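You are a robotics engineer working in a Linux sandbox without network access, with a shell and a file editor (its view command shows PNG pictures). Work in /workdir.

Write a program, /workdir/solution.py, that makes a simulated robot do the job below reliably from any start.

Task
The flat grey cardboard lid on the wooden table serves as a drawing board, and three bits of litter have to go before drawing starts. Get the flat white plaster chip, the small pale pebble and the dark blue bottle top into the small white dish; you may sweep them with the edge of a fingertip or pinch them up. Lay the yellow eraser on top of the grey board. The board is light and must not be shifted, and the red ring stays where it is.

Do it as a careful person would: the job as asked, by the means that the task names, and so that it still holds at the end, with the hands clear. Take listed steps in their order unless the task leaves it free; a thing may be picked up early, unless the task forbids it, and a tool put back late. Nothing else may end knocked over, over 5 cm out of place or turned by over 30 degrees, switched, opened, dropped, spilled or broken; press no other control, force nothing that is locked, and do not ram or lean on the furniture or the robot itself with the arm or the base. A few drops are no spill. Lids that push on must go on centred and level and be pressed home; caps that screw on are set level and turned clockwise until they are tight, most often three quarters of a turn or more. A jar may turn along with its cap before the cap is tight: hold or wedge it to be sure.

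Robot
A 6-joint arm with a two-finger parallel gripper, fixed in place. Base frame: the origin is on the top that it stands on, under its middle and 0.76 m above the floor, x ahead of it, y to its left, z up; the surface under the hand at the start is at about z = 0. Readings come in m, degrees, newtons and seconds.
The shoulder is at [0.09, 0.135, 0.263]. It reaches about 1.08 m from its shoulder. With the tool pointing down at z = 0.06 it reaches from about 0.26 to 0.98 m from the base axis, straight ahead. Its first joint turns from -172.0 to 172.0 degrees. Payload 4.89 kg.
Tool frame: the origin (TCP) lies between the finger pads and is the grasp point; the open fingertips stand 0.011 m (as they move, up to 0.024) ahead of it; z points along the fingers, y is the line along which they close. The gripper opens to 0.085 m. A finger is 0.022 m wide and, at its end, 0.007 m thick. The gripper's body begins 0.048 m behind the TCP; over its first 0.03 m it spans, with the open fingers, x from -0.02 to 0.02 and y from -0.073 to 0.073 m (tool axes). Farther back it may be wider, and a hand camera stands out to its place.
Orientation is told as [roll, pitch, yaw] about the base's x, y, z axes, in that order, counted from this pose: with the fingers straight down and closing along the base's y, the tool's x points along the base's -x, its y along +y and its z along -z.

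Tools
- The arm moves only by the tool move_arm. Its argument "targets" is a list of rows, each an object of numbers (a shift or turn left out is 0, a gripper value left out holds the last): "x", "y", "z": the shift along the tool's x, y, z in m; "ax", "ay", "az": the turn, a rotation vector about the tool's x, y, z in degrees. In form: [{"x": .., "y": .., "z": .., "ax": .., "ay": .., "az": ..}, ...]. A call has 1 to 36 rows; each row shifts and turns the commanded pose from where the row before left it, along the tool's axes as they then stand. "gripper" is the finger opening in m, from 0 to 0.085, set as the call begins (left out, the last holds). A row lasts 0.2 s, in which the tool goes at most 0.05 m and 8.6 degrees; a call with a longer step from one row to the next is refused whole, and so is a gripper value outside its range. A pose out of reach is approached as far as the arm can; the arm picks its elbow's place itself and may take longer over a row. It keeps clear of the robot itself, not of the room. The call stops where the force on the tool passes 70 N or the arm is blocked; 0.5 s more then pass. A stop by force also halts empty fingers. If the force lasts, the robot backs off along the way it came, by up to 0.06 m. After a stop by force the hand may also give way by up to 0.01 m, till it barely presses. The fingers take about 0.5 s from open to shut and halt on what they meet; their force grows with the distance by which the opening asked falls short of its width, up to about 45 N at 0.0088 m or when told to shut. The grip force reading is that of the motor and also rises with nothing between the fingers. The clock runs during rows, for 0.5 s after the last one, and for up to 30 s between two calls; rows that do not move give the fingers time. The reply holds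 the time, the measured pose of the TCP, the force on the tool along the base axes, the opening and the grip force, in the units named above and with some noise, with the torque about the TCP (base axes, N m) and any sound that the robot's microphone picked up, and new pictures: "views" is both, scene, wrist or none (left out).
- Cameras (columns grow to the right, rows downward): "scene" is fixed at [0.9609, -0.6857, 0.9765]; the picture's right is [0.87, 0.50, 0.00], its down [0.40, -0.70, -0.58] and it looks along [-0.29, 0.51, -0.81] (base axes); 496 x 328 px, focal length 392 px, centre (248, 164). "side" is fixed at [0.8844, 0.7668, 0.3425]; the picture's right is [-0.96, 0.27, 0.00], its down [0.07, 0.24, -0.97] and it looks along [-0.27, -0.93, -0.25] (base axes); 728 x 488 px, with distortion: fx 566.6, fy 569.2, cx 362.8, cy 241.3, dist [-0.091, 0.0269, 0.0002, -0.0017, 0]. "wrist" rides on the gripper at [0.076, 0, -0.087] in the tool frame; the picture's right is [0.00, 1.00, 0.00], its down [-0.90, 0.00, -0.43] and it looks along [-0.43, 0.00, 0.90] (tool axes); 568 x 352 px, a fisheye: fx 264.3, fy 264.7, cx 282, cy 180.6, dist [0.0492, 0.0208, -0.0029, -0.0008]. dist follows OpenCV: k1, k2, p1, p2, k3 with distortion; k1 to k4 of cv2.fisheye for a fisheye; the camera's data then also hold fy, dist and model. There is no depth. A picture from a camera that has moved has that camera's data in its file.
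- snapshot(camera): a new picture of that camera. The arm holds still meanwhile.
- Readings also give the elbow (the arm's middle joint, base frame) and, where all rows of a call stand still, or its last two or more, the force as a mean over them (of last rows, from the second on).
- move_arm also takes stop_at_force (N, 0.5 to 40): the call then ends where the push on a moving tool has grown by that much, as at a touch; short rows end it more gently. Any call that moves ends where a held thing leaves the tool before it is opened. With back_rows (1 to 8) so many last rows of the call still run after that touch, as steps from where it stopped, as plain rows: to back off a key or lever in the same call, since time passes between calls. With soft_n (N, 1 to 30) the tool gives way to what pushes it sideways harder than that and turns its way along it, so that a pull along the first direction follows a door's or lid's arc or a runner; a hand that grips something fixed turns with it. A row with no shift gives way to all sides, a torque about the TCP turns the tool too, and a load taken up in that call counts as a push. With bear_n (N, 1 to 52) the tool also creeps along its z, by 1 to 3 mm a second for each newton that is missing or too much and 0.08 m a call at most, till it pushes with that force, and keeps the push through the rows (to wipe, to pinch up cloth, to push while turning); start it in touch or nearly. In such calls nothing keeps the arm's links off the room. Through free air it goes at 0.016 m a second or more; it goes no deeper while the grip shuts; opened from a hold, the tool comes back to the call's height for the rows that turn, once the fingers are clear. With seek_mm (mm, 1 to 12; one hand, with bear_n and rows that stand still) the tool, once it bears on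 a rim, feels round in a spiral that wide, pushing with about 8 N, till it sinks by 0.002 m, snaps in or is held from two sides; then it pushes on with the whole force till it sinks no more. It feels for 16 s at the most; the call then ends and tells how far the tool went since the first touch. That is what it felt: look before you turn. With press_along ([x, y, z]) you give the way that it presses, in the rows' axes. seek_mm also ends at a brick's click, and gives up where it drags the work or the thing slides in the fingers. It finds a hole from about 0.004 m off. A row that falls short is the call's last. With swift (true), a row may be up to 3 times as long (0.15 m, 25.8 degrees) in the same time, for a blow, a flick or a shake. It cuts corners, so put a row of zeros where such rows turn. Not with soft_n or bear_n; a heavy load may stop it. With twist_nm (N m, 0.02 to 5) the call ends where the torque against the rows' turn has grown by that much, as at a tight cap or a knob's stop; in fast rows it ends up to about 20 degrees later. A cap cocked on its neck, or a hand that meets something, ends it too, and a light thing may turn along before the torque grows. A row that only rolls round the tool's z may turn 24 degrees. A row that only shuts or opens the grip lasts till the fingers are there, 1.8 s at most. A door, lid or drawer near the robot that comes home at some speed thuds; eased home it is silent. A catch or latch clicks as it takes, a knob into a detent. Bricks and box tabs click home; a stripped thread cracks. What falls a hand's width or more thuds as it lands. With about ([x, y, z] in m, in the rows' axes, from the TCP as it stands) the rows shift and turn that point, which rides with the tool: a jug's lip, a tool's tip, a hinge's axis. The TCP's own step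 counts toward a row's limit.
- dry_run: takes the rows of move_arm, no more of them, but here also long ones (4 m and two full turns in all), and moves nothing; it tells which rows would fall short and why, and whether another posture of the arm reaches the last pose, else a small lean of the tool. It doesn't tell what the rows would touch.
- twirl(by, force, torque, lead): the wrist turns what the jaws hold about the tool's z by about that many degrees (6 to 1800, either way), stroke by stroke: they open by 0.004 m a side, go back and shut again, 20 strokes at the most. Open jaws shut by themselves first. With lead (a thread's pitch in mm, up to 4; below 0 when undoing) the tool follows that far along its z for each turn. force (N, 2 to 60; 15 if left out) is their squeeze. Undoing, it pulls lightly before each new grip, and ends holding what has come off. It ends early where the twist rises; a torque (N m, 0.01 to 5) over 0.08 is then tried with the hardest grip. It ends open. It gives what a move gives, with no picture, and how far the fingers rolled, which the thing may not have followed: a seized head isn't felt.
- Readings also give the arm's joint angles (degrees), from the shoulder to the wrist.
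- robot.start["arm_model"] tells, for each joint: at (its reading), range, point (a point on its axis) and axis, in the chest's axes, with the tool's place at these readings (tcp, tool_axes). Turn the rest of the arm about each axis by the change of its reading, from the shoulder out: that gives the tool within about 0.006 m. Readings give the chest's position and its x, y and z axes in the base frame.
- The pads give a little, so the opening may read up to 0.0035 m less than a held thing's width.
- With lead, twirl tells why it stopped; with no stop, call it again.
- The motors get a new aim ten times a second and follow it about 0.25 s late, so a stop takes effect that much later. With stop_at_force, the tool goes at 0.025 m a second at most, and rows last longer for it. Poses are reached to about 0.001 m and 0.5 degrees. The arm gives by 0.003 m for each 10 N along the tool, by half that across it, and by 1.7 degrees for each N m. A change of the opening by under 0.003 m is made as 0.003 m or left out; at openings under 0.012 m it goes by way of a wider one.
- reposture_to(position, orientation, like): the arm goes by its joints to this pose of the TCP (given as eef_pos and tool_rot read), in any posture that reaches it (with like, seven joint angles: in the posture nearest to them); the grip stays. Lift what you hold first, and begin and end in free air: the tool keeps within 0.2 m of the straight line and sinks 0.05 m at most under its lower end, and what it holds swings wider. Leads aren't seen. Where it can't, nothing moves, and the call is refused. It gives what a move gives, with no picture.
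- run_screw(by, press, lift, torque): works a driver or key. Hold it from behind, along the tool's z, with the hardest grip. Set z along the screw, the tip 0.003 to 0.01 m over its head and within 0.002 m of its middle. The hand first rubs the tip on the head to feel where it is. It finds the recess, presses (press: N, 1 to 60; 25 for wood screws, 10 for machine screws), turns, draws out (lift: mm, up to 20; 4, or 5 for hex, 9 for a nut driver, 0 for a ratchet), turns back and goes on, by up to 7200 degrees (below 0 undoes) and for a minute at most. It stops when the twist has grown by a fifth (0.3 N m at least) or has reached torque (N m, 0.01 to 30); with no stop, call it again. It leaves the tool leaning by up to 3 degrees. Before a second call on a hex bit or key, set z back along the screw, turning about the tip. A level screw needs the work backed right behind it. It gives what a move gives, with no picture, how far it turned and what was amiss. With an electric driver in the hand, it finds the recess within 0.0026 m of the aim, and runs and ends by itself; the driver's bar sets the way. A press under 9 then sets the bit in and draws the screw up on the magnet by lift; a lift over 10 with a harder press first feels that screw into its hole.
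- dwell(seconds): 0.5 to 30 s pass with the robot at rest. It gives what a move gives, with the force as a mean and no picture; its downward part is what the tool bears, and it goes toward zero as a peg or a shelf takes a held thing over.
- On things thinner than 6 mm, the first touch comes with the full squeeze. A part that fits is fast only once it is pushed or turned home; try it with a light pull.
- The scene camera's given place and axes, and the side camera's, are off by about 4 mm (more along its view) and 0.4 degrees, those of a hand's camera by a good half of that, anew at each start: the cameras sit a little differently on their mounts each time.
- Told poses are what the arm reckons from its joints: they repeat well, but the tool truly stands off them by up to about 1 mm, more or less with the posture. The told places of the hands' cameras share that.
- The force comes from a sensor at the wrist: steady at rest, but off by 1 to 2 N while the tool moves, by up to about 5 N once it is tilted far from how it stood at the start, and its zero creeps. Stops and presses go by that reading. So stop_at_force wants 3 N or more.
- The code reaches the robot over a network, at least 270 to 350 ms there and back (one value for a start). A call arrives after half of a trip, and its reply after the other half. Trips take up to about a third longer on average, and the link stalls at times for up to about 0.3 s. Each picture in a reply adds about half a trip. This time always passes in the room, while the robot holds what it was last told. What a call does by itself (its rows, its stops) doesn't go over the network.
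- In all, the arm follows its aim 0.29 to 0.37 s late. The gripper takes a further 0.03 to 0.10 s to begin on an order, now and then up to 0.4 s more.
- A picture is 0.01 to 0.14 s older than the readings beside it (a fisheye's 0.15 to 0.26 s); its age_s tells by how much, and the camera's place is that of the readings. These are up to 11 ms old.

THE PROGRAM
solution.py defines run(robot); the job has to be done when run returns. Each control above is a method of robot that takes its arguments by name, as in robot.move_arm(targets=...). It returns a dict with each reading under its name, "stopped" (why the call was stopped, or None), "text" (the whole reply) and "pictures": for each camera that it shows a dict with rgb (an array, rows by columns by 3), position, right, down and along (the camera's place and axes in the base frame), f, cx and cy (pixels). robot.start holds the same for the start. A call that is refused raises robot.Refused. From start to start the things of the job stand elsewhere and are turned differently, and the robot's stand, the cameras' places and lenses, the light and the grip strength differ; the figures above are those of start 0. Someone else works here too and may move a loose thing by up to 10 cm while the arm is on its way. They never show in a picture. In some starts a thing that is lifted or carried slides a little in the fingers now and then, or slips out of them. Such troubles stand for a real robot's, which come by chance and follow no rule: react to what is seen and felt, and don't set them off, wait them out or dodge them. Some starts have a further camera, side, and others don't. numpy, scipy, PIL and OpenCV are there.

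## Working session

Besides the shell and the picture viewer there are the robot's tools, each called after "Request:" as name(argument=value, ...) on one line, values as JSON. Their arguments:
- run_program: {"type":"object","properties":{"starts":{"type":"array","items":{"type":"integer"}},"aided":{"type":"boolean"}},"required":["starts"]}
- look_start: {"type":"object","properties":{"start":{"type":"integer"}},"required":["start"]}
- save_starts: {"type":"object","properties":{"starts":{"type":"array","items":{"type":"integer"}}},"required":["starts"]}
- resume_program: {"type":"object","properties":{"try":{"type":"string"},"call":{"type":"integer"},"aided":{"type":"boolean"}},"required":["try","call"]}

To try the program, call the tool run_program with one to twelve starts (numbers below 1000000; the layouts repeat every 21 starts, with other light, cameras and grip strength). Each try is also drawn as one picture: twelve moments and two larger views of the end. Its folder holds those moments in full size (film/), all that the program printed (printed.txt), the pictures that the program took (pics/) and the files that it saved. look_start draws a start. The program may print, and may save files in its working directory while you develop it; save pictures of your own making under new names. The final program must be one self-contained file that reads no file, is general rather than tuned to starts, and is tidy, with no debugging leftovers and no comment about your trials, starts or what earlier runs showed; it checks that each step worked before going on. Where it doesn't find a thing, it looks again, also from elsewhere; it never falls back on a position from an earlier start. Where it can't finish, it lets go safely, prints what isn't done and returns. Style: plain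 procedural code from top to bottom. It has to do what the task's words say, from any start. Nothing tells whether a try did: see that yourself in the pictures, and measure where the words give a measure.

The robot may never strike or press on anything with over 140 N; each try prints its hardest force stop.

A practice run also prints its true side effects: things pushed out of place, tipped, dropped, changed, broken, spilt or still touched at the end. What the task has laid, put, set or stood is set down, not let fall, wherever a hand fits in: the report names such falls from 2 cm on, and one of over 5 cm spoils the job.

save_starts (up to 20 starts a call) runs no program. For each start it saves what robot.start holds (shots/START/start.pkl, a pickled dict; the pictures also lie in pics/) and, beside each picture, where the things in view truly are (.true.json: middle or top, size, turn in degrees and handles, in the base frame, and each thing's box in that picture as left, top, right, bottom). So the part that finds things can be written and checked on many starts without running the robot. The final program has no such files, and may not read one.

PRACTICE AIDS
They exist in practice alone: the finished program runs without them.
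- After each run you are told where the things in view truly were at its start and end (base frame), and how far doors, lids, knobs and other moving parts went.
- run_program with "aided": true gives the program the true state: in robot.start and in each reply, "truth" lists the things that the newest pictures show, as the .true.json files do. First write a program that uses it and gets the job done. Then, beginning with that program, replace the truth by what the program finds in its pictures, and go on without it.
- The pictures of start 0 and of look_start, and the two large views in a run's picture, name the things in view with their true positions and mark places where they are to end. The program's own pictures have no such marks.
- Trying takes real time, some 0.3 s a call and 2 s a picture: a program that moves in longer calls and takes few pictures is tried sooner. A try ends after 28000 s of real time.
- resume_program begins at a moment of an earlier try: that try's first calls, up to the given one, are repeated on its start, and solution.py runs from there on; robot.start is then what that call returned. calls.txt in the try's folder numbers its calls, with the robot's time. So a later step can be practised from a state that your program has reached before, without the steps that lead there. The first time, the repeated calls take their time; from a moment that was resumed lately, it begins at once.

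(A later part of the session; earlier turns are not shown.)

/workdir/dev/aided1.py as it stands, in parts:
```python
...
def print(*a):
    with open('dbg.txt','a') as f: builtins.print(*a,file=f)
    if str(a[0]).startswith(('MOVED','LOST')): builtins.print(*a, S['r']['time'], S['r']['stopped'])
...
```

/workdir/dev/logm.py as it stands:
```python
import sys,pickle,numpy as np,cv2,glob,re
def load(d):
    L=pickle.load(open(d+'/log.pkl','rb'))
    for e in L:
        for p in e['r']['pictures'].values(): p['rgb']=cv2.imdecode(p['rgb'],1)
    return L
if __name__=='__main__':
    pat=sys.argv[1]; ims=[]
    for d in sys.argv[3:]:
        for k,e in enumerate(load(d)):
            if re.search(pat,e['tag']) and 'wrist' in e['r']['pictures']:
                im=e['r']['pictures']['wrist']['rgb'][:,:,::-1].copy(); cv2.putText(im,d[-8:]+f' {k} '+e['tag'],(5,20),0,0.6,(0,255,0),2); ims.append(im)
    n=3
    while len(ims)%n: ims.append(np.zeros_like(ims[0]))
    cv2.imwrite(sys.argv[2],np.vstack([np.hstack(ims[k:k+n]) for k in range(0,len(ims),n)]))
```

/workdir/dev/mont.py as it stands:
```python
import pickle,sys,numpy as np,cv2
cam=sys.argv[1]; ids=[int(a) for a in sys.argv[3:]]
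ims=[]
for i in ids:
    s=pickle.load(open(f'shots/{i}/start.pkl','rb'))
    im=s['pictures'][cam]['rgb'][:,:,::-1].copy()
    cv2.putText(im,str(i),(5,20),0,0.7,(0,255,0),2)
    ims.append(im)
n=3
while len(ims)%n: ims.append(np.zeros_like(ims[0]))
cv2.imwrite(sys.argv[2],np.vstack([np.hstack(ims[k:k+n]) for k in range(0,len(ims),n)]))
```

Request:
run_program(starts=[6,7,8,9,10,11,12,13,14,15], aided=true)

```text
start 6: the program ran to its end; ended at 154 s after 66 calls; force stops 0; side effects: none; picture: runs/011_start6/film.png
truly, at the start (base frame, m): plaster chip middle [0.436, -0.261, 0.031], turned -45.0 degrees; trinket dish middle [0.488, -0.404, 0.012], turned 136.0 degrees; pebble middle [0.356, -0.325, 0.032], turned -45.0 degrees; bottle top middle [0.322, -0.218, 0.034], turned -45.0 degrees; eraser middle [0.586, -0.025, 0.005], turned -95.0 degrees; shoe box lid middle [0.35, -0.247, 0.014], turned -45.0 degrees; curtain ring middle [0.607, -0.197, 0.005], turned -45.0 degrees
truly, at the end (base frame, m): plaster chip middle [0.481, -0.412, 0.011], turned -132.0 degrees; trinket dish middle [0.489, -0.401, 0.012], turned 139.0 degrees; pebble middle [0.485, -0.382, 0.012], turned 140.0 degrees; bottle top middle [0.507, -0.398, 0.014], turned -43.0 degrees; eraser middle [0.35, -0.247, 0.033], turned -130.0 degrees; shoe box lid middle [0.35, -0.247, 0.014], turned -45.0 degrees; curtain ring middle [0.607, -0.197, 0.005], turned -45.0 degrees

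start 7: the program ran to its end; ended at 150 s after 66 calls; force stops 0; side effects: none; picture: runs/011_start7/film.png
truly, at the start (base frame, m): plaster chip middle [0.562, -0.174, 0.031], turned -45.0 degrees; trinket dish middle [0.432, -0.415, 0.012], turned -77.0 degrees; pebble middle [0.482, -0.238, 0.032], turned -45.0 degrees; bottle top middle [0.448, -0.131, 0.034], turned -45.0 degrees; eraser middle [0.564, 0.036, 0.005], turned 159.0 degrees; shoe box lid middle [0.477, -0.16, 0.014], turned -45.0 degrees; curtain ring middle [0.717, -0.131, 0.005], turned -45.0 degrees
truly, at the end (base frame, m): plaster chip middle [0.423, -0.422, 0.011], turned -138.0 degrees; trinket dish middle [0.432, -0.412, 0.012], turned -75.0 degrees; pebble middle [0.434, -0.396, 0.012], turned -52.0 degrees; bottle top middle [0.451, -0.412, 0.014], turned -76.0 degrees; eraser middle [0.477, -0.16, 0.033], turned 69.0 degrees; shoe box lid middle [0.477, -0.16, 0.014], turned -45.0 degrees; curtain ring middle [0.717, -0.131, 0.005], turned -45.0 degrees

start 8: the program ran to its end; ended at 154 s after 66 calls; force stops 0; side effects: none; picture: runs/011_start8/film.png
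truly, at the start (base frame, m): plaster chip middle [0.311, -0.39, 0.031], turned -173.0 degrees; trinket dish middle [0.606, -0.473, 0.012], turned 155.0 degrees; pebble middle [0.311, -0.288, 0.032], turned -173.0 degrees; bottle top middle [0.415, -0.327, 0.034], turned -173.0 degrees; eraser middle [0.598, -0.243, 0.005], turned 143.0 degrees; shoe box lid middle [0.375, -0.332, 0.014], turned -173.0 degrees; curtain ring middle [0.666, -0.256, 0.005], turned -45.0 degrees
truly, at the end (base frame, m): plaster chip middle [0.598, -0.483, 0.011], turned -131.0 degrees; trinket dish middle [0.606, -0.47, 0.012], turned 158.0 degrees; pebble middle [0.605, -0.453, 0.012], turned -40.0 degrees; bottle top middle [0.624, -0.468, 0.014], turned -172.0 degrees; eraser middle [0.375, -0.332, 0.033], turned 43.0 degrees; shoe box lid middle [0.375, -0.332, 0.014], turned -173.0 degrees; curtain ring middle [0.666, -0.256, 0.005], turned -45.0 degrees

start 9: the program ran to its end; ended at 155 s after 66 calls; force stops 0; side effects: none; picture: runs/011_start9/film.png
truly, at the start (base frame, m): plaster chip middle [0.544, -0.448, 0.031], turned -36.0 degrees; trinket dish middle [0.792, -0.448, 0.012], turned 168.0 degrees; pebble middle [0.475, -0.524, 0.032], turned -36.0 degrees; bottle top middle [0.425, -0.425, 0.034], turned -36.0 degrees; eraser middle [0.712, -0.182, 0.005], turned 56.0 degrees; shoe box lid middle [0.457, -0.448, 0.014], turned -36.0 degrees
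truly, at the end (base frame, m): plaster chip middle [0.786, -0.459, 0.011], turned 58.0 degrees; trinket dish middle [0.793, -0.445, 0.012], turned 170.0 degrees; pebble middle [0.787, -0.426, 0.012], turned 147.0 degrees; bottle top middle [0.808, -0.44, 0.014], turned -31.0 degrees; eraser middle [0.457, -0.448, 0.033], turned 42.0 degrees; shoe box lid middle [0.457, -0.448, 0.014], turned -36.0 degrees

start 10: the program ran to its end; ended at 155 s after 66 calls; force stops 0; side effects: none; picture: runs/011_start10/film.png
truly, at the start (base frame, m): plaster chip middle [0.812, -0.131, 0.031], turned -144.0 degrees; trinket dish middle [0.568, 0.244, 0.012], turned 160.0 degrees; pebble middle [0.761, -0.042, 0.032], turned -144.0 degrees; bottle top middle [0.872, -0.025, 0.034], turned -144.0 degrees; eraser middle [0.39, -0.286, 0.005], turned -151.0 degrees; shoe box lid middle [0.839, -0.049, 0.014], turned -144.0 degrees; curtain ring middle [0.46, -0.035, 0.005], turned 135.0 degrees
truly, at the end (base frame, m): plaster chip middle [0.573, 0.234, 0.011], turned -64.0 degrees; trinket dish middle [0.565, 0.247, 0.012], turned 163.0 degrees; pebble middle [0.549, 0.251, 0.012], turned 22.0 degrees; bottle top middle [0.569, 0.262, 0.014], turned -118.0 degrees; eraser middle [0.84, -0.05, 0.033], turned -94.0 degrees; shoe box lid middle [0.84, -0.049, 0.014], turned -144.0 degrees; curtain ring middle [0.46, -0.035, 0.005], turned 135.0 degrees

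start 11: the program ran to its end; ended at 168 s after 73 calls; force stops 0; side effects: none; picture: runs/011_start11/film.png
truly, at the start (base frame, m): plaster chip middle [0.417, -0.059, 0.031], turned 168.0 degrees; trinket dish middle [0.773, 0.008, 0.012], turned -138.0 degrees; pebble middle [0.449, 0.038, 0.032], turned 168.0 degrees; bottle top middle [0.535, -0.032, 0.034], turned 168.0 degrees; eraser middle [0.499, 0.339, 0.005], turned 57.0 degrees; shoe box lid middle [0.496, -0.024, 0.014], turned 168.0 degrees; curtain ring middle [0.476, 0.29, 0.005], turned 0.0 degrees
truly, at the end (base frame, m): plaster chip middle [0.771, -0.002, 0.011], turned 92.0 degrees; trinket dish middle [0.771, 0.012, 0.012], turned -135.0 degrees; pebble middle [0.756, 0.022, 0.012], turned -180.0 degrees; bottle top middle [0.783, 0.025, 0.014], turned 176.0 degrees; eraser middle [0.496, -0.024, 0.033], turned 87.0 degrees; shoe box lid middle [0.496, -0.024, 0.014], turned 168.0 degrees; curtain ring middle [0.476, 0.29, 0.005], turned 0.0 degrees
LOST at lift 133.2 None
MOVED eraser [0.499 0.339 0.05 ] [0.5   0.338 0.005] 134.9 None

start 12: the program ran to its end; ended at 259 s after 122 calls; force stops 0; side effects: none; picture: runs/011_start12/film.png
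truly, at the start (base frame, m): plaster chip middle [0.442, -0.491, 0.031], turned 155.0 degrees; trinket dish middle [0.652, -0.109, 0.012], turned 45.0 degrees; pebble middle [0.495, -0.403, 0.032], turned 155.0 degrees; bottle top middle [0.563, -0.492, 0.034], turned 155.0 degrees; eraser middle [0.287, -0.512, 0.005], turned 55.0 degrees; shoe box lid middle [0.527, -0.475, 0.014], turned 155.0 degrees; curtain ring middle [0.267, -0.2, 0.005], turned 90.0 degrees
truly, at the end (base frame, m): plaster chip middle [0.647, -0.142, 0.011], turned 126.0 degrees; trinket dish middle [0.648, -0.126, 0.012], turned 49.0 degrees; pebble middle [0.638, -0.112, 0.012], turned -16.0 degrees; bottle top middle [0.663, -0.114, 0.016], turned -173.0 degrees; eraser middle [0.527, -0.475, 0.033], turned 45.0 degrees; shoe box lid middle [0.527, -0.475, 0.014], turned 155.0 degrees; curtain ring middle [0.267, -0.2, 0.005], turned 90.0 degrees
LOST 28.8 stopped in row 18: the held thing left the tool; the commanded pose is now the measured one
LOST at lift 45.1 None
LOST at lift 58.7 None
LOST at lift 72.9 None
LOST at lift 86.4 None
LOST 88.9 None
LOST at lift 105.5 None
LOST at lift 118.9 None
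LOST at lift 132.8 None
LOST at lift 146.4 None
LOST 148.9 None

start 13: the program ran to its end; ended at 157 s after 66 calls; force stops 0; side effects: none; picture: runs/011_start13/film.png
truly, at the start (base frame, m): plaster chip middle [0.676, -0.637, 0.031], turned -76.0 degrees; trinket dish middle [0.715, -0.194, 0.012], turned 27.0 degrees; pebble middle [0.575, -0.65, 0.032], turned -76.0 degrees; bottle top middle [0.601, -0.542, 0.034], turned -76.0 degrees; eraser middle [0.264, -0.572, 0.005], turned 123.0 degrees; shoe box lid middle [0.61, -0.581, 0.014], turned -76.0 degrees; curtain ring middle [0.36, -0.384, 0.005], turned 90.0 degrees
truly, at the end (base frame, m): plaster chip middle [0.712, -0.205, 0.011], turned -104.0 degrees; trinket dish middle [0.715, -0.191, 0.012], turned 30.0 degrees; pebble middle [0.708, -0.177, 0.012], turned -14.0 degrees; bottle top middle [0.73, -0.181, 0.014], turned -50.0 degrees; eraser middle [0.609, -0.582, 0.033], turned -137.0 degrees; shoe box lid middle [0.61, -0.581, 0.014], turned -76.0 degrees; curtain ring middle [0.36, -0.384, 0.005], turned 90.0 degrees

start 14: the program ran to its end; ended at 154 s after 66 calls; force stops 0; side effects: none; picture: runs/011_start14/film.png
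truly, at the start (base frame, m): plaster chip middle [0.376, -0.479, 0.031], turned 146.0 degrees; trinket dish middle [0.267, -0.264, 0.012], turned -22.0 degrees; pebble middle [0.442, -0.401, 0.032], turned 146.0 degrees; bottle top middle [0.496, -0.499, 0.034], turned 146.0 degrees; eraser middle [-0.001, -0.632, 0.005], turned 46.0 degrees; shoe box lid middle [0.462, -0.477, 0.014], turned 146.0 degrees; curtain ring middle [0.053, -0.463, 0.005], turned 135.0 degrees
truly, at the end (base frame, m): plaster chip middle [0.257, -0.27, 0.011], turned -141.0 degrees; trinket dish middle [0.268, -0.259, 0.012], turned -19.0 degrees; pebble middle [0.27, -0.243, 0.012], turned -53.0 degrees; bottle top middle [0.284, -0.26, 0.014], turned 143.0 degrees; eraser middle [0.462, -0.476, 0.033], turned 40.0 degrees; shoe box lid middle [0.462, -0.476, 0.014], turned 146.0 degrees

start 15: the program ran to its end; ended at 149 s after 66 calls; force stops 0; side effects: none; picture: runs/011_start15/film.png
truly, at the start (base frame, m): plaster chip middle [0.459, -0.399, 0.031], turned 19.0 degrees; trinket dish middle [0.665, -0.369, 0.012], turned 86.0 degrees; pebble middle [0.48, -0.499, 0.032], turned 19.0 degrees; bottle top middle [0.37, -0.482, 0.034], turned 19.0 degrees; eraser middle [0.638, 0.021, 0.005], turned -31.0 degrees; shoe box lid middle [0.408, -0.469, 0.014], turned 19.0 degrees
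truly, at the end (base frame, m): plaster chip middle [0.659, -0.38, 0.011], turned 59.0 degrees; trinket dish middle [0.665, -0.366, 0.012], turned 88.0 degrees; pebble middle [0.658, -0.349, 0.012], turned 149.0 degrees; bottle top middle [0.682, -0.361, 0.014], turned 43.0 degrees; eraser middle [0.408, -0.469, 0.033], turned -144.0 degrees; shoe box lid middle [0.408, -0.469, 0.014], turned 19.0 degrees
```

```bash
cd /workdir; grep -n -B5 -A3 "LOST" runs/011_start11/dbg.txt | cut -c1-220; sed -n 6,24p runs/011_start12/dbg.txt | cut -c1-230; python3 - <<'E'
import sys; sys.path.insert(0,'dev')
from logm import *
for k,e in enumerate(load('runs/011_start12')[:16]):
    t=e['T']['plaster chip']; print(k,e['tag'],t['centre'],t['yaw'],t['tilt'],t['foot_top_z'],e['T']['trinket dish']['centre'])
E
python3 dev/logm.py 'carry plaster|check plaster|lifted plaster' dev/m1.png runs/011_start12; python3 -c "
import cv2;im=cv2.imread('dev/m1.png');cv2.imwrite('dev/m1.png',im[:704])"
```

```text
61-go  [ 0.499  0.339 -0.005] -33.0 {'stop_at_force': 3} err [0.  0.1 3. ] [-0.2  0.1 -0.1] F [0.7, 0.0, 1.7] w 0.04 0.1 stopped in row 23: the force on the tool changed by as much as was asked; the commanded pose now li
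62-touch -0.0003415730319227643
63-go  [0.499  0.339  0.0017] -33.0 {} err [0.  0.4 0.4] [ 0.3  0.1 -0.1] F [0.1, 1.0, -0.3] w 0.04 0.1  t 129.6
64-grip 0.012999999999999998 -> [0.499, 0.3394, 0.0264] F [-0.5, 0.8, -0.1] w 0.0173 7.7 None t 130.9
65-go lifted eraser [0.499 0.339 0.047] -33.0 {'views': 'wrist'} err [-0.2 -0.6  0.2] [-0.  -0.4  0.4] F [0.5, 0.5, 0.3] w 0.0173 7.9  t 133.2
66:LOST at lift
67-go look eraser 0.11 [0.499 0.339 0.138] -33.0 {'gripper': 0.085, 'views': 'wrist'} err [ 0.4  0.6 -0.3] [-0.   0.1 -0.2] F [0.2, 0.4, -1.3] w 0.0851 0.1  t 134.9
68-MOVED eraser [0.499 0.339 0.05 ] [0.5   0.338 0.005]
69-go look eraser 0.04 [0.5   0.338 0.05 ] -34.0 {'gripper': 0.085, 'views': 'wrist'} err [ 0.2 -0.9 -0.4] [0.  0.2 0.3] F [0.6, 0.6, 0.6] w 0.0851 0.0  t 136.7
go  [ 0.442 -0.491  0.046] -115.0 {'gripper': 0.040999999999999995} err [0.  0.2 0.4] [-0.1 -0.2  0. ] F [-0.3, -0.3, 0.4] w 0.041 0.0  t 14.4
go  [ 0.442 -0.491  0.023] -115.0 {'stop_at_force': 3} err [0.2 0.  2.9] [ 0.1  0.3 -0. ] F [-0.3, 0.0, 1.5] w 0.041 0.1 stopped in row 23: the force on the tool changed by as much as was asked; the commanded pose now lies on the 
touch 0.027691300269979843
go  [ 0.442  -0.491   0.0289] -115.0 {} err [ 0.2 -0.2  0.2] [-0.1 -0.2  0. ] F [-0.1, -0.3, 0.2] w 0.041 0.1  t 21.0
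grip 0.013999999999999999 -> [0.4422, -0.4912, 0.0536] F [-0.4, -0.3, 0.1] w 0.0187 22.4 None t 22.4
go lifted plaster chip [ 0.442 -0.491  0.047] -115.0 {'views': 'wrist'} err [ 0.4 -0.1  0.2] [-0.   0.2 -0. ] F [0.1, -0.2, -0.1] w 0.0187 22.7  t 24.0
go carry plaster chip [ 0.6815 -0.1144  0.047 ] -10.4 {'views': 'wrist'} err [-0.5 -1.8  0.9] [ 0.1 -0.1 -0.4] F [-0.1, -0.8, 0.1] w 0.014 0.1 stopped in row 18: the held thing left the tool; the commanded pose is now the measured
LOST
go  [ 0.681  -0.1162  0.12  ] -10.6 {} err [-0.2  0.3 -0.3] [ 0.2 -0.2 -0.2] F [0.2, -0.4, -0.5] w 0.014 0.0  t 30.8
go look plaster chip 0.11 [ 0.65  -0.125  0.118] 32.0 {'gripper': 0.085, 'views': 'wrist'} err [ 0.7 -0.2  0.3] [-0.1  0.   0.3] F [0.4, 0.0, -0.3] w 0.085 0.0  t 33.2
go look plaster chip 0.04 [ 0.65  -0.125  0.05 ] 32.0 {'gripper': 0.085, 'views': 'wrist'} err [-0.2  0.3  0.6] [-0.1  0.2 -0.2] F [0.2, -0.3, 0.4] w 0.085 0.1  t 34.8
go  [ 0.65  -0.125  0.026] 32.0 {'gripper': 0.040999999999999995} err [-0.3 -0.2  0.3] [-0.1  0.2 -0.2] F [-0.1, -0.3, 0.7] w 0.0407 0.1  t 36.5
go  [ 0.65  -0.125  0.003] 32.0 {'stop_at_force': 3} err [ 0.2 -0.1  9.8] [ 0.1 -0.   0.1] F [0.1, 0.4, 2.1] w 0.0407 0.0 stopped in row 17: the force on the tool changed by as much as was asked; the commanded pose now lies on the
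touch 0.01455074376071069
go  [ 0.65   -0.125   0.0158] 32.0 {} err [-0.7 -0.6 -0.2] [0.2 0.  0.1] F [-0.2, 0.3, 0.3] w 0.0407 0.0  t 41.9
grip 0.013999999999999999 -> [0.6492, -0.1251, 0.0396] F [-0.1, 0.0, 0.1] w 0.014 0.1 None t 43.3
go lifted plaster chip [ 0.65  -0.125  0.047] 32.0 {'views': 'wrist'} err [-0.6  0.6 -0.7] [-0.3 -0.2  0.1] F [-0.4, 0.0, -0.5] w 0.014 0.1  t 45.1
LOST at lift
go look plaster chip 0.11 [ 0.65  -0.127  0.118] 32.0 {'gripper': 0.085, 'views': 'wrist'} err [ 0.3  0.2 -0.3] [-0.   0.2  0.1] F [-0.2, 0.1, -0.1] w 0.0853 0.0  t 46.6
0 start [0.442, -0.491, 0.031] 155.0 0 [0.028, 0.033] [0.652, -0.109, 0.012]
1 board [0.442, -0.491, 0.031] 155.0 0 [0.028, 0.033] [0.652, -0.109, 0.012]
2 dish [0.442, -0.491, 0.031] 155.0 0 [0.028, 0.033] [0.652, -0.109, 0.012]
3 look plaster chip 0.11 [0.442, -0.491, 0.031] 155.0 0 [0.028, 0.033] [0.652, -0.109, 0.012]
4 look plaster chip 0.04 [0.442, -0.491, 0.031] 155.0 0 [0.028, 0.033] [0.652, -0.109, 0.012]
5 lifted plaster chip [0.442, -0.491, 0.049] 155.0 0 [0.046, 0.051] [0.652, -0.109, 0.012]
6 carry plaster chip [0.65, -0.125, 0.011] 122.0 0 [0.008, 0.013] [0.652, -0.109, 0.012]
7 lost [0.65, -0.125, 0.011] 122.0 0 [0.008, 0.013] [0.652, -0.109, 0.012]
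8 look plaster chip 0.11 [0.65, -0.125, 0.011] 122.0 0 [0.008, 0.013] [0.652, -0.109, 0.012]
9 look plaster chip 0.04 [0.65, -0.125, 0.011] 122.0 0 [0.008, 0.013] [0.652, -0.109, 0.012]
10 lifted plaster chip [0.65, -0.127, 0.011] 122.0 0 [0.008, 0.013] [0.652, -0.111, 0.012]
11 look plaster chip 0.11 [0.65, -0.127, 0.011] 122.0 0 [0.008, 0.013] [0.652, -0.111, 0.012]
12 look plaster chip 0.04 [0.65, -0.127, 0.011] 122.0 0 [0.008, 0.013] [0.652, -0.111, 0.012]
13 lifted plaster chip [0.65, -0.129, 0.011] 123.0 0 [0.008, 0.013] [0.651, -0.113, 0.012]
14 look plaster chip 0.11 [0.65, -0.129, 0.011] 123.0 0 [0.008, 0.013] [0.651, -0.113, 0.012]
15 look plaster chip 0.04 [0.65, -0.129, 0.011] 123.0 0 [0.008, 0.013] [0.651, -0.113, 0.012]
```

View /workdir/dev/m1.png

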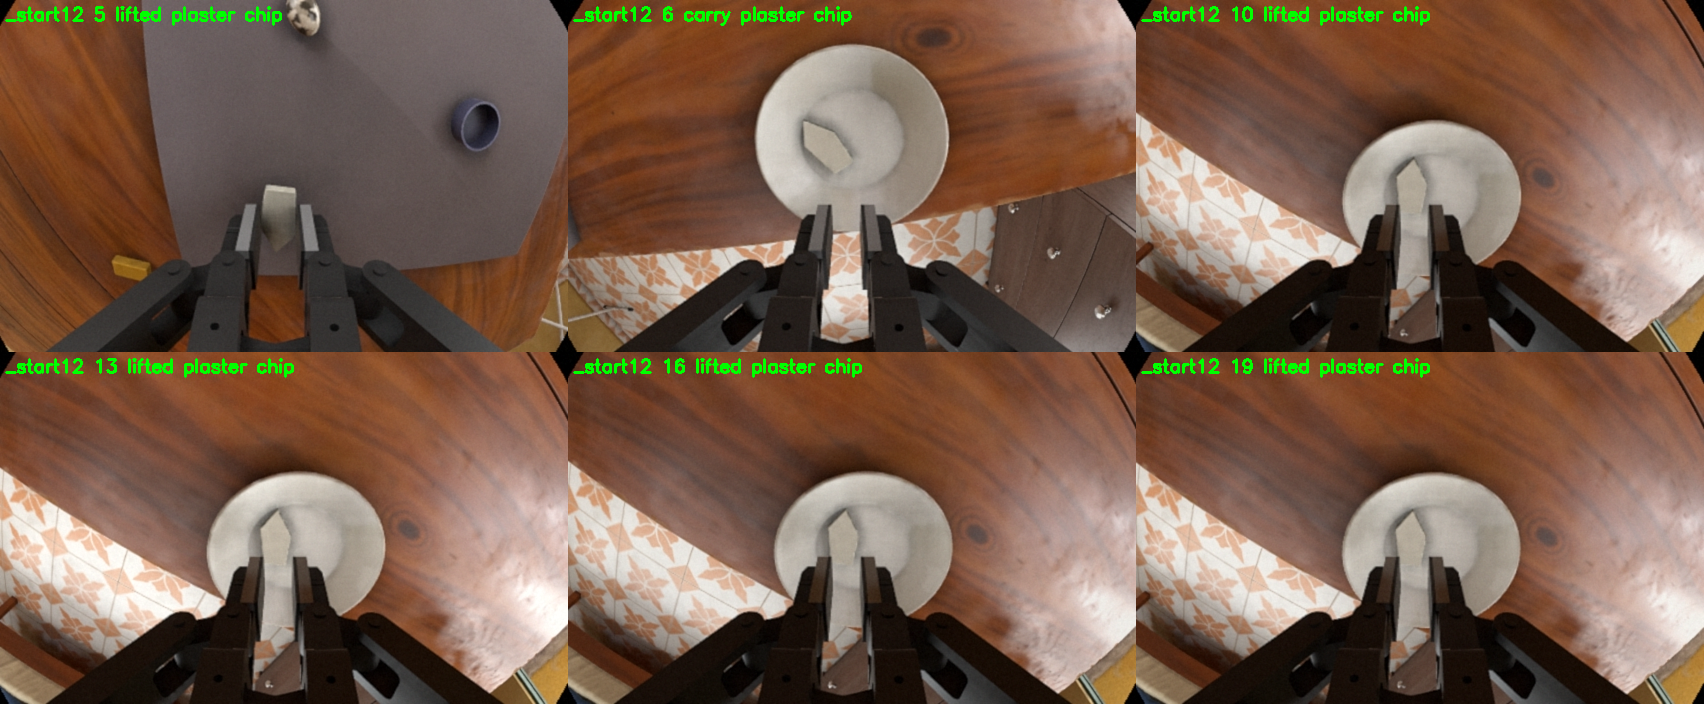

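```bash
cd /workdir; cat > dev/data.py <<'E'
import pickle,json,glob,numpy as np,cv2,os,sys
sys.path.insert(0,'/workdir/dev')
from logm import load
from scipy.spatial.transform import Rotation as Rot
_L={}
def layout(i):
    k=i%21
    if k not in _L:
        T={}
        for j in range(k,160,21):
            for f in glob.glob(f'/workdir/shots/{j}/pics/*.true.json'):
                for t in json.load(open(f))['things']: T[t['name']]=t
        _L[k]=T
    return _L[k]
def starts(ids=None):
    for i in (ids if ids is not None else sorted(int(os.path.basename(d)) for d in glob.glob('/workdir/shots/*'))):
        yield i,pickle.load(open(f'/workdir/shots/{i}/start.pkl','rb')),layout(i)
def logs(pat='runs/*'):
    for d in sorted(glob.glob('/workdir/'+pat)):
        if os.path.exists(d+'/log.pkl'):
            for k,e in enumerate(load(d)):
                yield f'{os.path.basename(d)}:{k}',e['tag'],e['r'],e['T']
E
cat > dev/stats.py <<'E'
from data import *
def project(p,P):
    d=P-p['position']; x,y,z=d@p['right'],d@p['down'],d@p['along']
    if p.get('model')=='fisheye':
        r=np.hypot(x,y); th=np.arctan2(r,z); k=p['dist']; s=th*(1+k[0]*th**2+k[1]*th**4+k[2]*th**6+k[3]*th**8)/r
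    else: s=1/z
    return p['cx']+p['f']*x*s-.5,p['cy']+p.get('fy',p['f'])*y*s-.5
R={}
def samp(key,p,P,r=1):
    u,v=project(p,np.array(P)); u=int(round(u));v=int(round(v)); H,W=p['rgb'].shape[:2]
    if not(5<u<W-5 and 5<v<(H-5 if p.get('model')!='fisheye' else 200)): return
    c=p['rgb'][v-r:v+r+1,u-r:u+r+1].reshape(-1,3).mean(0)+4
    R.setdefault(key,[]).append([np.log(c[0]/c[1]),np.log(c[2]/c[1]),c[1]-4])
def do(tag,p,T):
    for n,t in T.items():
        c=np.array(t['centre'])+[0,0,t['size'][2]/2]
        if n=='shoe box lid':
            a=np.radians(t['yaw']); c=c+0.09*np.array([-np.cos(a),-np.sin(a),0])
        if n=='trinket dish': c=c+[0.04,0,-0.007]
        samp((tag,n),p,c)
        if n=='eraser':
            for k in range(4): samp((tag,'wood'),p,c+0.04*np.array([np.cos(k*1.57),np.sin(k*1.57),-.25]))
for i,s,T in starts():
    for cam in('scene','wrist'): do(cam,s['pictures'][cam],T)
for id,tag,r,T in logs():
    if tag.startswith('look') and 'wrist' in r['pictures']: do('close',r['pictures']['wrist'],{n:t for n,t in T.items() if n in tag or 'lid' in n})
np.set_printoptions(precision=2,suppress=True,linewidth=200)
for k in sorted(R):
    a=np.array(R[k]); q=np.percentile(a,[1,10,50,90,99],axis=0)
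    print(k,len(a),'u',q[:,0],'v',q[:,1],'G',q[:,2].round())
E
cd dev; python3 stats.py
```

```text
('close', 'bottle top') 32 u [0.   0.03 0.06 0.11 0.18] v [0.11 0.15 0.19 0.24 0.26] G [26. 28. 37. 49. 52.]
('close', 'eraser') 34 u [0.25 0.28 0.33 0.37 0.43] v [-1.27 -1.2  -1.07 -0.98 -0.94] G [106. 111. 133. 148. 153.]
('close', 'pebble') 32 u [0.03 0.04 0.1  0.2  0.23] v [-0.25 -0.19 -0.12 -0.07 -0.02] G [ 52.  64. 100. 150. 172.]
('close', 'plaster chip') 48 u [0.01 0.03 0.06 0.08 0.14] v [-0.15 -0.11 -0.09 -0.07 -0.05] G [156. 161. 175. 189. 199.]
('close', 'shoe box lid') 76 u [0.07 0.07 0.12 0.19 0.2 ] v [-0.07 -0.05 -0.01  0.02  0.03] G [ 67.  75.  91. 107. 115.]
('close', 'wood') 106 u [0.32 0.48 0.57 0.64 0.69] v [-1.01 -0.82 -0.55 -0.36 -0.28] G [ 24.  50.  68.  91. 106.]
('scene', 'bottle top') 160 u [-0.05  0.    0.04  0.09  0.15] v [0.05 0.12 0.22 0.28 0.33] G [14. 30. 42. 58. 77.]
('scene', 'curtain ring') 156 u [0.27 0.53 0.81 1.1  1.38] v [-0.66 -0.42 -0.18 -0.05  0.01] G [12. 18. 31. 55. 78.]
('scene', 'eraser') 160 u [0.25 0.28 0.33 0.44 0.57] v [-1.36 -1.14 -1.03 -0.9  -0.68] G [ 54.  76. 114. 133. 147.]
('scene', 'pebble') 160 u [0.02 0.04 0.09 0.14 0.21] v [-0.18 -0.11 -0.07 -0.02  0.01] G [ 57.  74. 102. 148. 180.]
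('scene', 'plaster chip') 160 u [-0.01  0.02  0.05  0.09  0.13] v [-0.13 -0.11 -0.08 -0.04 -0.02] G [ 77. 112. 150. 179. 203.]
('scene', 'shoe box lid') 160 u [0.05 0.08 0.11 0.15 0.19] v [-0.06 -0.03 -0.    0.02  0.04] G [ 67.  73.  85.  96. 106.]
('scene', 'trinket dish') 160 u [-0.01  0.01  0.04  0.08  0.17] v [-0.14 -0.1  -0.06 -0.03 -0.01] G [106. 134. 162. 194. 214.]
('scene', 'wood') 640 u [0.31 0.43 0.57 0.65 0.71] v [-1.17 -0.91 -0.63 -0.28 -0.14] G [40. 48. 61. 84. 98.]
('wrist', 'bottle top') 82 u [-0.01  0.01  0.05  0.09  0.23] v [0.12 0.17 0.21 0.28 0.34] G [12. 25. 36. 48. 60.]
('wrist', 'curtain ring') 59 u [0.32 0.43 0.62 0.94 1.1 ] v [-0.64 -0.56 -0.28 -0.03  0.04] G [15. 20. 29. 42. 53.]
('wrist', 'eraser') 73 u [0.28 0.29 0.32 0.37 0.39] v [-1.25 -1.23 -1.15 -0.99 -0.75] G [ 99. 108. 127. 152. 166.]
('wrist', 'pebble') 75 u [0.02 0.04 0.08 0.14 0.16] v [-0.17 -0.13 -0.09 -0.02  0.01] G [ 66.  80. 121. 161. 193.]
('wrist', 'plaster chip') 77 u [-0.01  0.03  0.05  0.08  0.14] v [-0.14 -0.11 -0.08 -0.06 -0.02] G [139. 154. 175. 208. 226.]
('wrist', 'shoe box lid') 80 u [0.07 0.08 0.11 0.14 0.21] v [-0.05 -0.03 -0.    0.02  0.04] G [ 68.  73.  90. 114. 137.]
('wrist', 'trinket dish') 49 u [-0.01  0.01  0.05  0.07  0.1 ] v [-0.09 -0.08 -0.06 -0.03 -0.01] G [140. 150. 181. 227. 247.]
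('wrist', 'wood') 293 u [0.33 0.48 0.58 0.66 0.72] v [-1.21 -0.92 -0.63 -0.37 -0.18] G [ 37.  49.  66.  89. 111.]
```

```bash
cd /workdir; cat > dev/vis0.py <<'E'
from data import *
def project(p,P):
    d=P-p['position']; x,y,z=d@p['right'],d@p['down'],d@p['along']
    if p.get('model')=='fisheye':
        r=np.hypot(x,y); th=np.arctan2(r,z); k=p['dist']; s=th*(1+k[0]*th**2+k[1]*th**4+k[2]*th**6+k[3]*th**8)/r
    else: s=1/z
    return p['cx']+p['f']*x*s-.5,p['cy']+p.get('fy',p['f'])*y*s-.5
def plan(p,c,half,z,res):
    a=np.arange(-half,half,res); X,Y=np.meshgrid(a+c[0],a+c[1]); u,v=project(p,np.stack([X,Y,X*0+z],-1))
    return cv2.remap(p['rgb'],u.astype('f'),v.astype('f'),cv2.INTER_LINEAR)
ims=[]
for id,tag,r,T in logs():
    if tag in('check bottle top','carry pebble') and len(ims)<24:
        im=plan(r['pictures']['wrist'],T['trinket dish']['centre'],0.05,0.013,0.0005)
        f=cv2.GaussianBlur(im.astype('f'),(0,0),2)+4; v=np.log(f[...,2]/f[...,1]); v=v-np.median(v)
        ims.append(np.hstack([im[:,:,::-1],np.dstack([np.clip(128+v*1500,0,255).astype('u1')]*3)]))
cv2.imwrite('m1.png',np.vstack([np.hstack(ims[k:k+4]) for k in range(0,24,4)]))
E
cd dev; python3 vis0.py
```

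```text
(no output)
```

View /workdir/dev/m1.png

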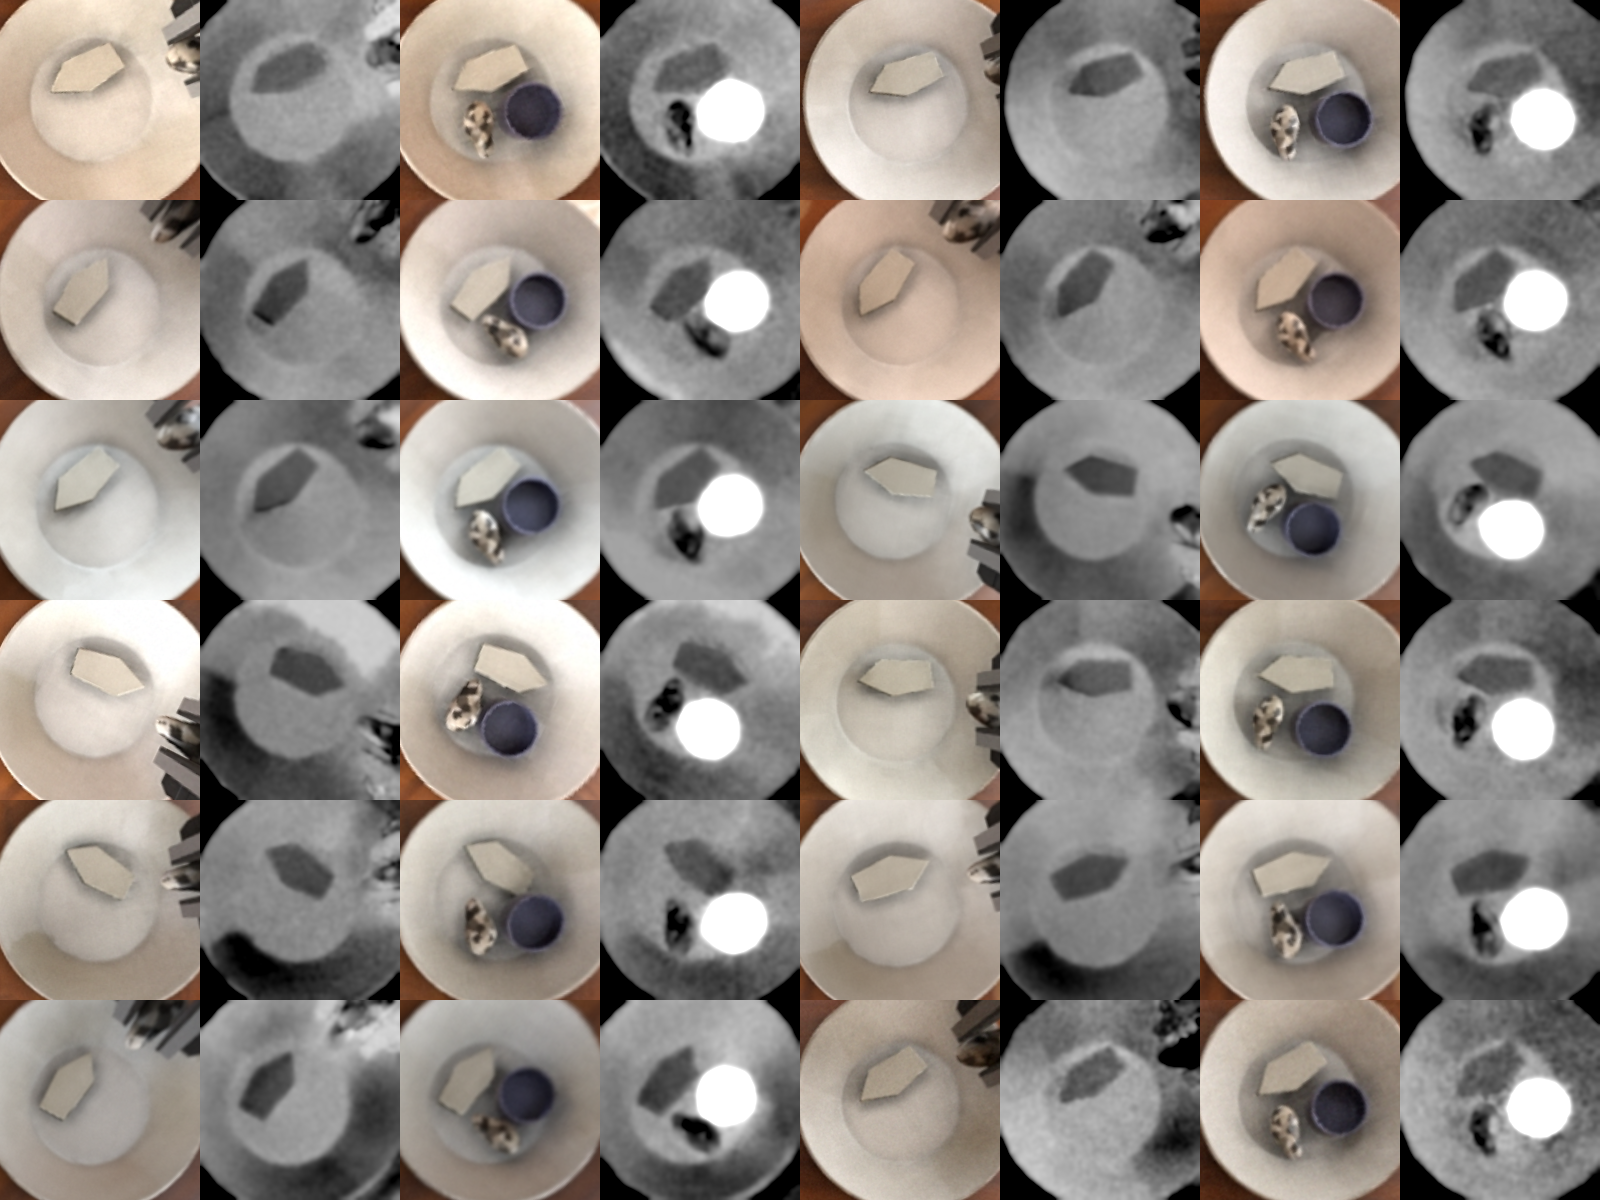

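```bash
cd /workdir; cat > dev/vision.py <<'E'
import cv2
import numpy as np
from scipy.spatial.transform import Rotation

CHIP, PEBBLE, CAP, ERASER = 'plaster chip', 'pebble', 'bottle top', 'eraser'
LITTER = (CHIP, PEBBLE, CAP)

# The things of the job, in metres: length, width, height.
SIZE = {CHIP: (0.039, 0.019, 0.005), PEBBLE: (0.030, 0.016, 0.011),
        CAP: (0.028, 0.028, 0.011), ERASER: (0.035, 0.018, 0.010)}
BOARD_LENGTH, BOARD_WIDTH, BOARD_TOP = 0.275, 0.220, 0.028
DISH_RADIUS, DISH_RIM, DISH_FLOOR_RADIUS, DISH_FLOOR = 0.055, 0.024, 0.030, 0.008

FINGERS_DOWN = np.diag([-1.0, 1.0, -1.0])
OPEN = 0.085


# ---------------------------------------------------------------- geometry

def unit(degrees):
    return np.array([np.cos(np.radians(degrees)), np.sin(np.radians(degrees))])


def distance(a, b):
    return float(np.hypot(a[0] - b[0], a[1] - b[1]))


def outside(box, points):
    """How far points lie outside a flat box (centre, angle, length, width); negative inside."""
    offset = np.asarray(points)[..., :2] - box['centre']
    along = np.abs(offset @ unit(box['angle'])) - box['length'] / 2
    across = np.abs(offset @ unit(box['angle'] + 90)) - box['width'] / 2
    return np.hypot(np.maximum(along, 0), np.maximum(across, 0)) + np.minimum(np.maximum(along, across), 0)


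def tool_pose(reading):
    turn = Rotation.from_euler('xyz', reading['tool_rot'], degrees=True)
    return np.array(reading['eef_pos']), turn.as_matrix() @ FINGERS_DOWN


def tip_length(opening):
    """How far the fingertips stand ahead of the TCP; they swing forward as they close."""
    return np.sqrt(0.0575 ** 2 - (opening / 2 - 0.0055) ** 2) - 0.033


# ---------------------------------------------------------------- pictures

def project(picture, points):
    """Pixel columns and rows of base-frame points; -1 for points behind the camera."""
    offset = points - picture['position']
    x, y, z = (offset @ picture[axis] for axis in ('right', 'down', 'along'))
    if picture.get('model') == 'fisheye':
        radius = np.hypot(x, y) + 1e-9
        angle = np.arctan2(radius, z)
        scale = angle * np.polyval([*picture['dist'][::-1], 1], angle ** 2) / radius
    else:
        scale = 1 / np.maximum(z, 1e-6)
    column = picture['cx'] - 0.5 + picture['f'] * x * scale
    row = picture['cy'] - 0.5 + picture.get('fy', picture['f']) * y * scale
    return np.where(z > 0.01, np.stack([column, row]), -1).astype(np.float32)


def clear_pixels(picture, reading):
    """Mask of the pixels that show the room, not the gripper or the lens's dark corners."""
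    rows, columns = np.indices(picture['rgb'].shape[:2])
    clear = (np.hypot(columns - picture['cx'], rows - picture['cy']) < 1.15 * picture['f']).astype(np.uint8)
    position, axes = tool_pose(reading)
    inner, tip = reading['grip_width'] / 2 - 0.004, tip_length(reading['grip_width']) + 0.003
    parts = [(0.022, -0.075, 0.075, -0.065, -0.045)]
    for side in (-1, 1):
        parts.append((0.014, side * inner, side * (inner + 0.018), tip - 0.045, tip))
        parts.append((0.022, side * inner, side * 0.080, -0.065, tip - 0.036))
    for x, y0, y1, z0, z1 in parts:
        box = np.stack(np.meshgrid([-x, x], np.linspace(y0, y1, 5), [z0, z1]), -1).reshape(-1, 3)
        pixels = project(picture, position + box @ axes.T).T
        cv2.fillConvexPoly(clear, cv2.convexHull(pixels.astype(np.int32)), 0)
    return clear


def picture_of(reading, camera):
    picture = dict(reading['pictures'][camera])
    if camera == 'wrist':
        picture['clear'] = clear_pixels(picture, reading)
    else:
        picture['clear'] = np.ones(picture['rgb'].shape[:2], np.uint8)
    return picture


def top_view(picture, centre, half, z, cell):
    """The picture redrawn as a map of the level plane at height z, with brightness and tints as logarithms."""
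    steps = np.arange(-half, half, cell)
    xy = np.stack(np.meshgrid(centre[0] + steps, centre[1] + steps), -1)
    columns, rows = project(picture, np.dstack([xy, np.full(xy.shape[:2], z)]))
    rgb = cv2.GaussianBlur(picture['rgb'].astype(np.float32), (0, 0), 0.7)
    red, green, blue = np.log(cv2.remap(rgb, columns, rows, cv2.INTER_LINEAR, borderMode=cv2.BORDER_REPLICATE) + 4).transpose(2, 0, 1)
    seen = cv2.remap(picture['clear'], columns, rows, cv2.INTER_NEAREST) > 0
    return {'xy': xy, 'cell': cell, 'seen': seen, 'light': green, 'red': red - green, 'blue': blue - green}


def kernel_points(half, cell):
    steps = np.arange(-round(half / cell), round(half / cell) + 1) * cell
    return np.stack(np.meshgrid(steps, steps), -1)


def slide(values, kernel):
    return cv2.filter2D(values.astype(np.float32), -1, kernel.astype(np.float32), borderType=cv2.BORDER_CONSTANT)


def mean_under(view, values, shape):
    """Mean of the values under a shape laid on each cell, and the share of that shape that is seen."""
    share = slide(view['seen'], shape / shape.sum())
    return slide(values * view['seen'], shape / shape.sum()) / np.maximum(share, 0.05), share


def peaks(view, score, least, spacing):
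    """Cells where the score peaks, best first."""
    score, found = score.copy(), []
    while score.max() > least and len(found) < 3:
        cell = np.unravel_index(score.argmax(), score.shape)
        found.append(cell)
        score[np.linalg.norm(view['xy'] - view['xy'][cell], axis=-1) < spacing] = -1
    return found


def roughness(view, scale):
    sigma = scale / view['cell']
    detail = np.abs(view['light'] - cv2.GaussianBlur(view['light'], (0, 0), sigma))
    return cv2.GaussianBlur(detail, (0, 0), sigma)


def match_board(picture, centre, half, cell, angles):
    view = top_view(picture, centre, half, BOARD_TOP, cell)
    grey = np.exp(-((view['red'] - 0.12) / 0.16) ** 4 - (view['blue'] / 0.11) ** 4 - ((view['light'] - 4.55) / 0.6) ** 4)
    points, scores = kernel_points(0.2, cell), []
    for angle in angles:
        gap = outside({'centre': 0, 'angle': angle, 'length': BOARD_LENGTH, 'width': BOARD_WIDTH}, points)
        face, face_seen = mean_under(view, grey, gap < 0)
        around, around_seen = mean_under(view, grey, (gap > 0) & (gap < 0.025))
        scores.append((face - around) * np.minimum(np.minimum(face_seen, around_seen) / 0.7, 1))
    best, which = np.max(scores, 0), np.argmax(scores, 0)
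    return [{'centre': view['xy'][cell], 'angle': angles[which[cell]], 'length': BOARD_LENGTH, 'width': BOARD_WIDTH,
             'score': float(best[cell])} for cell in peaks(view, best, 0.3, 0.2)]


def find_boards(picture, centre, half):
    """Grey rectangles of the board's size, best first."""
    rough = match_board(picture, centre, half + 0.2, 0.008, np.arange(0, 180, 10))
    return [board for guess in rough
            for board in match_board(picture, guess['centre'], 0.23, 0.003, guess['angle'] + np.arange(-8, 9, 2))[:1]]


def find_dishes(picture, centre, half):
    """Pale discs of the dish's size with a sharp rim, best first."""
    cell = max(half / 250, 0.001)
    view = top_view(picture, centre, half + DISH_RADIUS, DISH_RIM, cell)
    paleness = cv2.GaussianBlur(view['light'] + view['blue'], (0, 0), max(0.0015 / cell, 0.7))
    slope_y, slope_x = np.gradient(paleness, cell)
    strength = np.hypot(slope_x, slope_y) + 10
    points = kernel_points(DISH_RADIUS + 0.005, cell)
    radius = np.linalg.norm(points, axis=-1) + 1e-9
    rim = np.exp(-((radius - DISH_RADIUS) / cell) ** 2)
    rim /= rim.sum()
    inward = -(slide(slope_x / strength * view['seen'], rim * points[..., 0] / radius)
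               + slide(slope_y / strength * view['seen'], rim * points[..., 1] / radius))
    pale = (view['red'] < 0.28) & (view['blue'] > -0.35) & (view['light'] > 4.4)
    wall, _ = mean_under(view, pale, (radius > DISH_FLOOR_RADIUS) & (radius < DISH_RADIUS - 0.005))
    score = inward / np.maximum(slide(view['seen'], rim), 0.6) * wall ** 2
    return [{'centre': view['xy'][cell], 'score': float(score[cell])} for cell in peaks(view, score, 0.15, 0.08)]
E
cat > dev/t_big.py <<'E'
from data import *
from vision import *
import time
np.set_printoptions(precision=3,suppress=True,linewidth=200)
def ev(name,res,T,key,stat,tol):
    c=T[key]['centre']; good=[r for r in res if distance(r['centre'],c)<tol]; bad=[r for r in res if distance(r['centre'],c)>=tol]
    stat.append((good[0]['score'] if good else 0, max([r['score'] for r in bad],default=0), distance(good[0]['centre'],c) if good else 0,name))
def rep(n,st):
    a=np.array([s[:3] for s in st]); print(n,len(a),'good',np.percentile(a[:,0],[0,2,10,50]),'bad',np.percentile(a[:,1],[50,90,98,100]),'err',np.percentile(a[:,2],[50,90,100]))
    print('   ',[(s[3],round(s[0],2),round(s[1],2)) for s in sorted(st,key=lambda s:s[0]-s[1])[:6]])
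if __name__=='__main__':
    B,D,WB,WD=[],[],[],[];t=time.time()
    for i,s,T in starts():
        p=picture_of(s,'scene')
        ev(i,find_boards(p,(0.4,-0.2),0.75),T,'shoe box lid',B,0.05); ev(i,find_dishes(p,(0.4,-0.2),0.75),T,'trinket dish',D,0.03)
        p=picture_of(s,'wrist')
        ev(i,find_boards(p,s['eef_pos'],0.35),T,'shoe box lid',WB,0.05); ev(i,find_dishes(p,s['eef_pos'],0.35),T,'trinket dish',WD,0.03)
    print(time.time()-t); rep('board',B); rep('dish',D); rep('wboard',WB); rep('wdish',WD)
    B,D,C=[],[],[]
    for id,tag,r,T in logs():
        if 'wrist' not in r['pictures']: continue
        p=picture_of(r,'wrist')
        if tag in('board','end'): ev(id,find_boards(p,r['eef_pos'],0.15),T,'shoe box lid',B,0.05)
        if tag=='dish' or tag.startswith(('check','carry')) and 'eraser' not in tag: ev(id,find_dishes(p,r['eef_pos'],0.2),T,'trinket dish',C if 'carry' in tag else D,0.03)
    rep('close board',B); rep('close dish',D); rep('carry dish',C)
E
cd dev; python3 t_big.py
```

```text
116.54353046417236
board 160 good [0.    0.068 0.615 0.803] bad [0.352 0.477 0.555 0.575] err [0.008 0.017 0.048]
    [(48, 0, 0.57), (153, 0, 0.56), (111, 0, 0.56), (138, 0, 0.43), (8, 0.48, 0.48), (113, 0.53, 0.44)]
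dish 160 good [0.    0.    0.695 0.907] bad [0.527 0.621 0.708 0.79 ] err [0.006 0.011 0.018]
    [(1, 0, 0.72), (26, 0, 0.62), (135, 0, 0.53), (58, 0, 0.49), (136, 0, 0.45), (89, 0, 0.44)]
wboard 160 good [0.    0.    0.    0.767] bad [0.    0.316 0.451 0.59 ] err [0.004 0.019 0.048]
    [(58, 0, 0.59), (84, 0, 0.5), (37, 0, 0.49), (126, 0, 0.45), (142, 0, 0.44), (52, 0, 0.44)]
wdish 160 good [0.    0.    0.    0.524] bad [0.415 0.499 0.564 0.613] err [0.001 0.005 0.011]
    [(37, 0, 0.58), (50, 0, 0.57), (25, 0, 0.56), (107, 0, 0.55), (113, 0, 0.53), (79, 0, 0.53)]
close board 32 good [0.725 0.733 0.805 0.902] bad [0.    0.    0.346 0.355] err [0.003 0.005 0.006]
    [('011_start9:26', 0.86, 0.35), ('011_start9:1', 0.85, 0.34), ('010_start3:26', 0.72, 0), ('010_start3:1', 0.74, 0), ('010_start0:26', 0.8, 0), ('010_start0:1', 0.8, 0)]
close dish 63 good [0.683 0.691 0.744 0.95 ] bad [0.45  0.503 0.557 0.589] err [0.002 0.004 0.005]
    [('010_start19:20', 0.71, 0.51), ('010_start19:8', 0.69, 0.49), ('011_start13:20', 0.68, 0.46), ('011_start13:8', 0.69, 0.45), ('011_start13:2', 0.74, 0.49), ('011_start13:14', 0.72, 0.47)]
carry dish 50 good [0.668 0.673 0.765 0.844] bad [0.365 0.475 0.528 0.541] err [0.002 0.004 0.007]
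    [('011_start14:18', 0.69, 0.47), ('011_start9:18', 0.76, 0.54), ('011_start9:6', 0.82, 0.53), ('011_start6:18', 0.78, 0.47), ('011_start15:18', 0.7, 0.38), ('011_start11:18', 0.77, 0.45)]
```

```bash
cd /workdir; python3 dev/mont.py scene dev/m1.png 48 153 111 138 8 113 1 26 135 58 136 89
```

```text
(no output)
```

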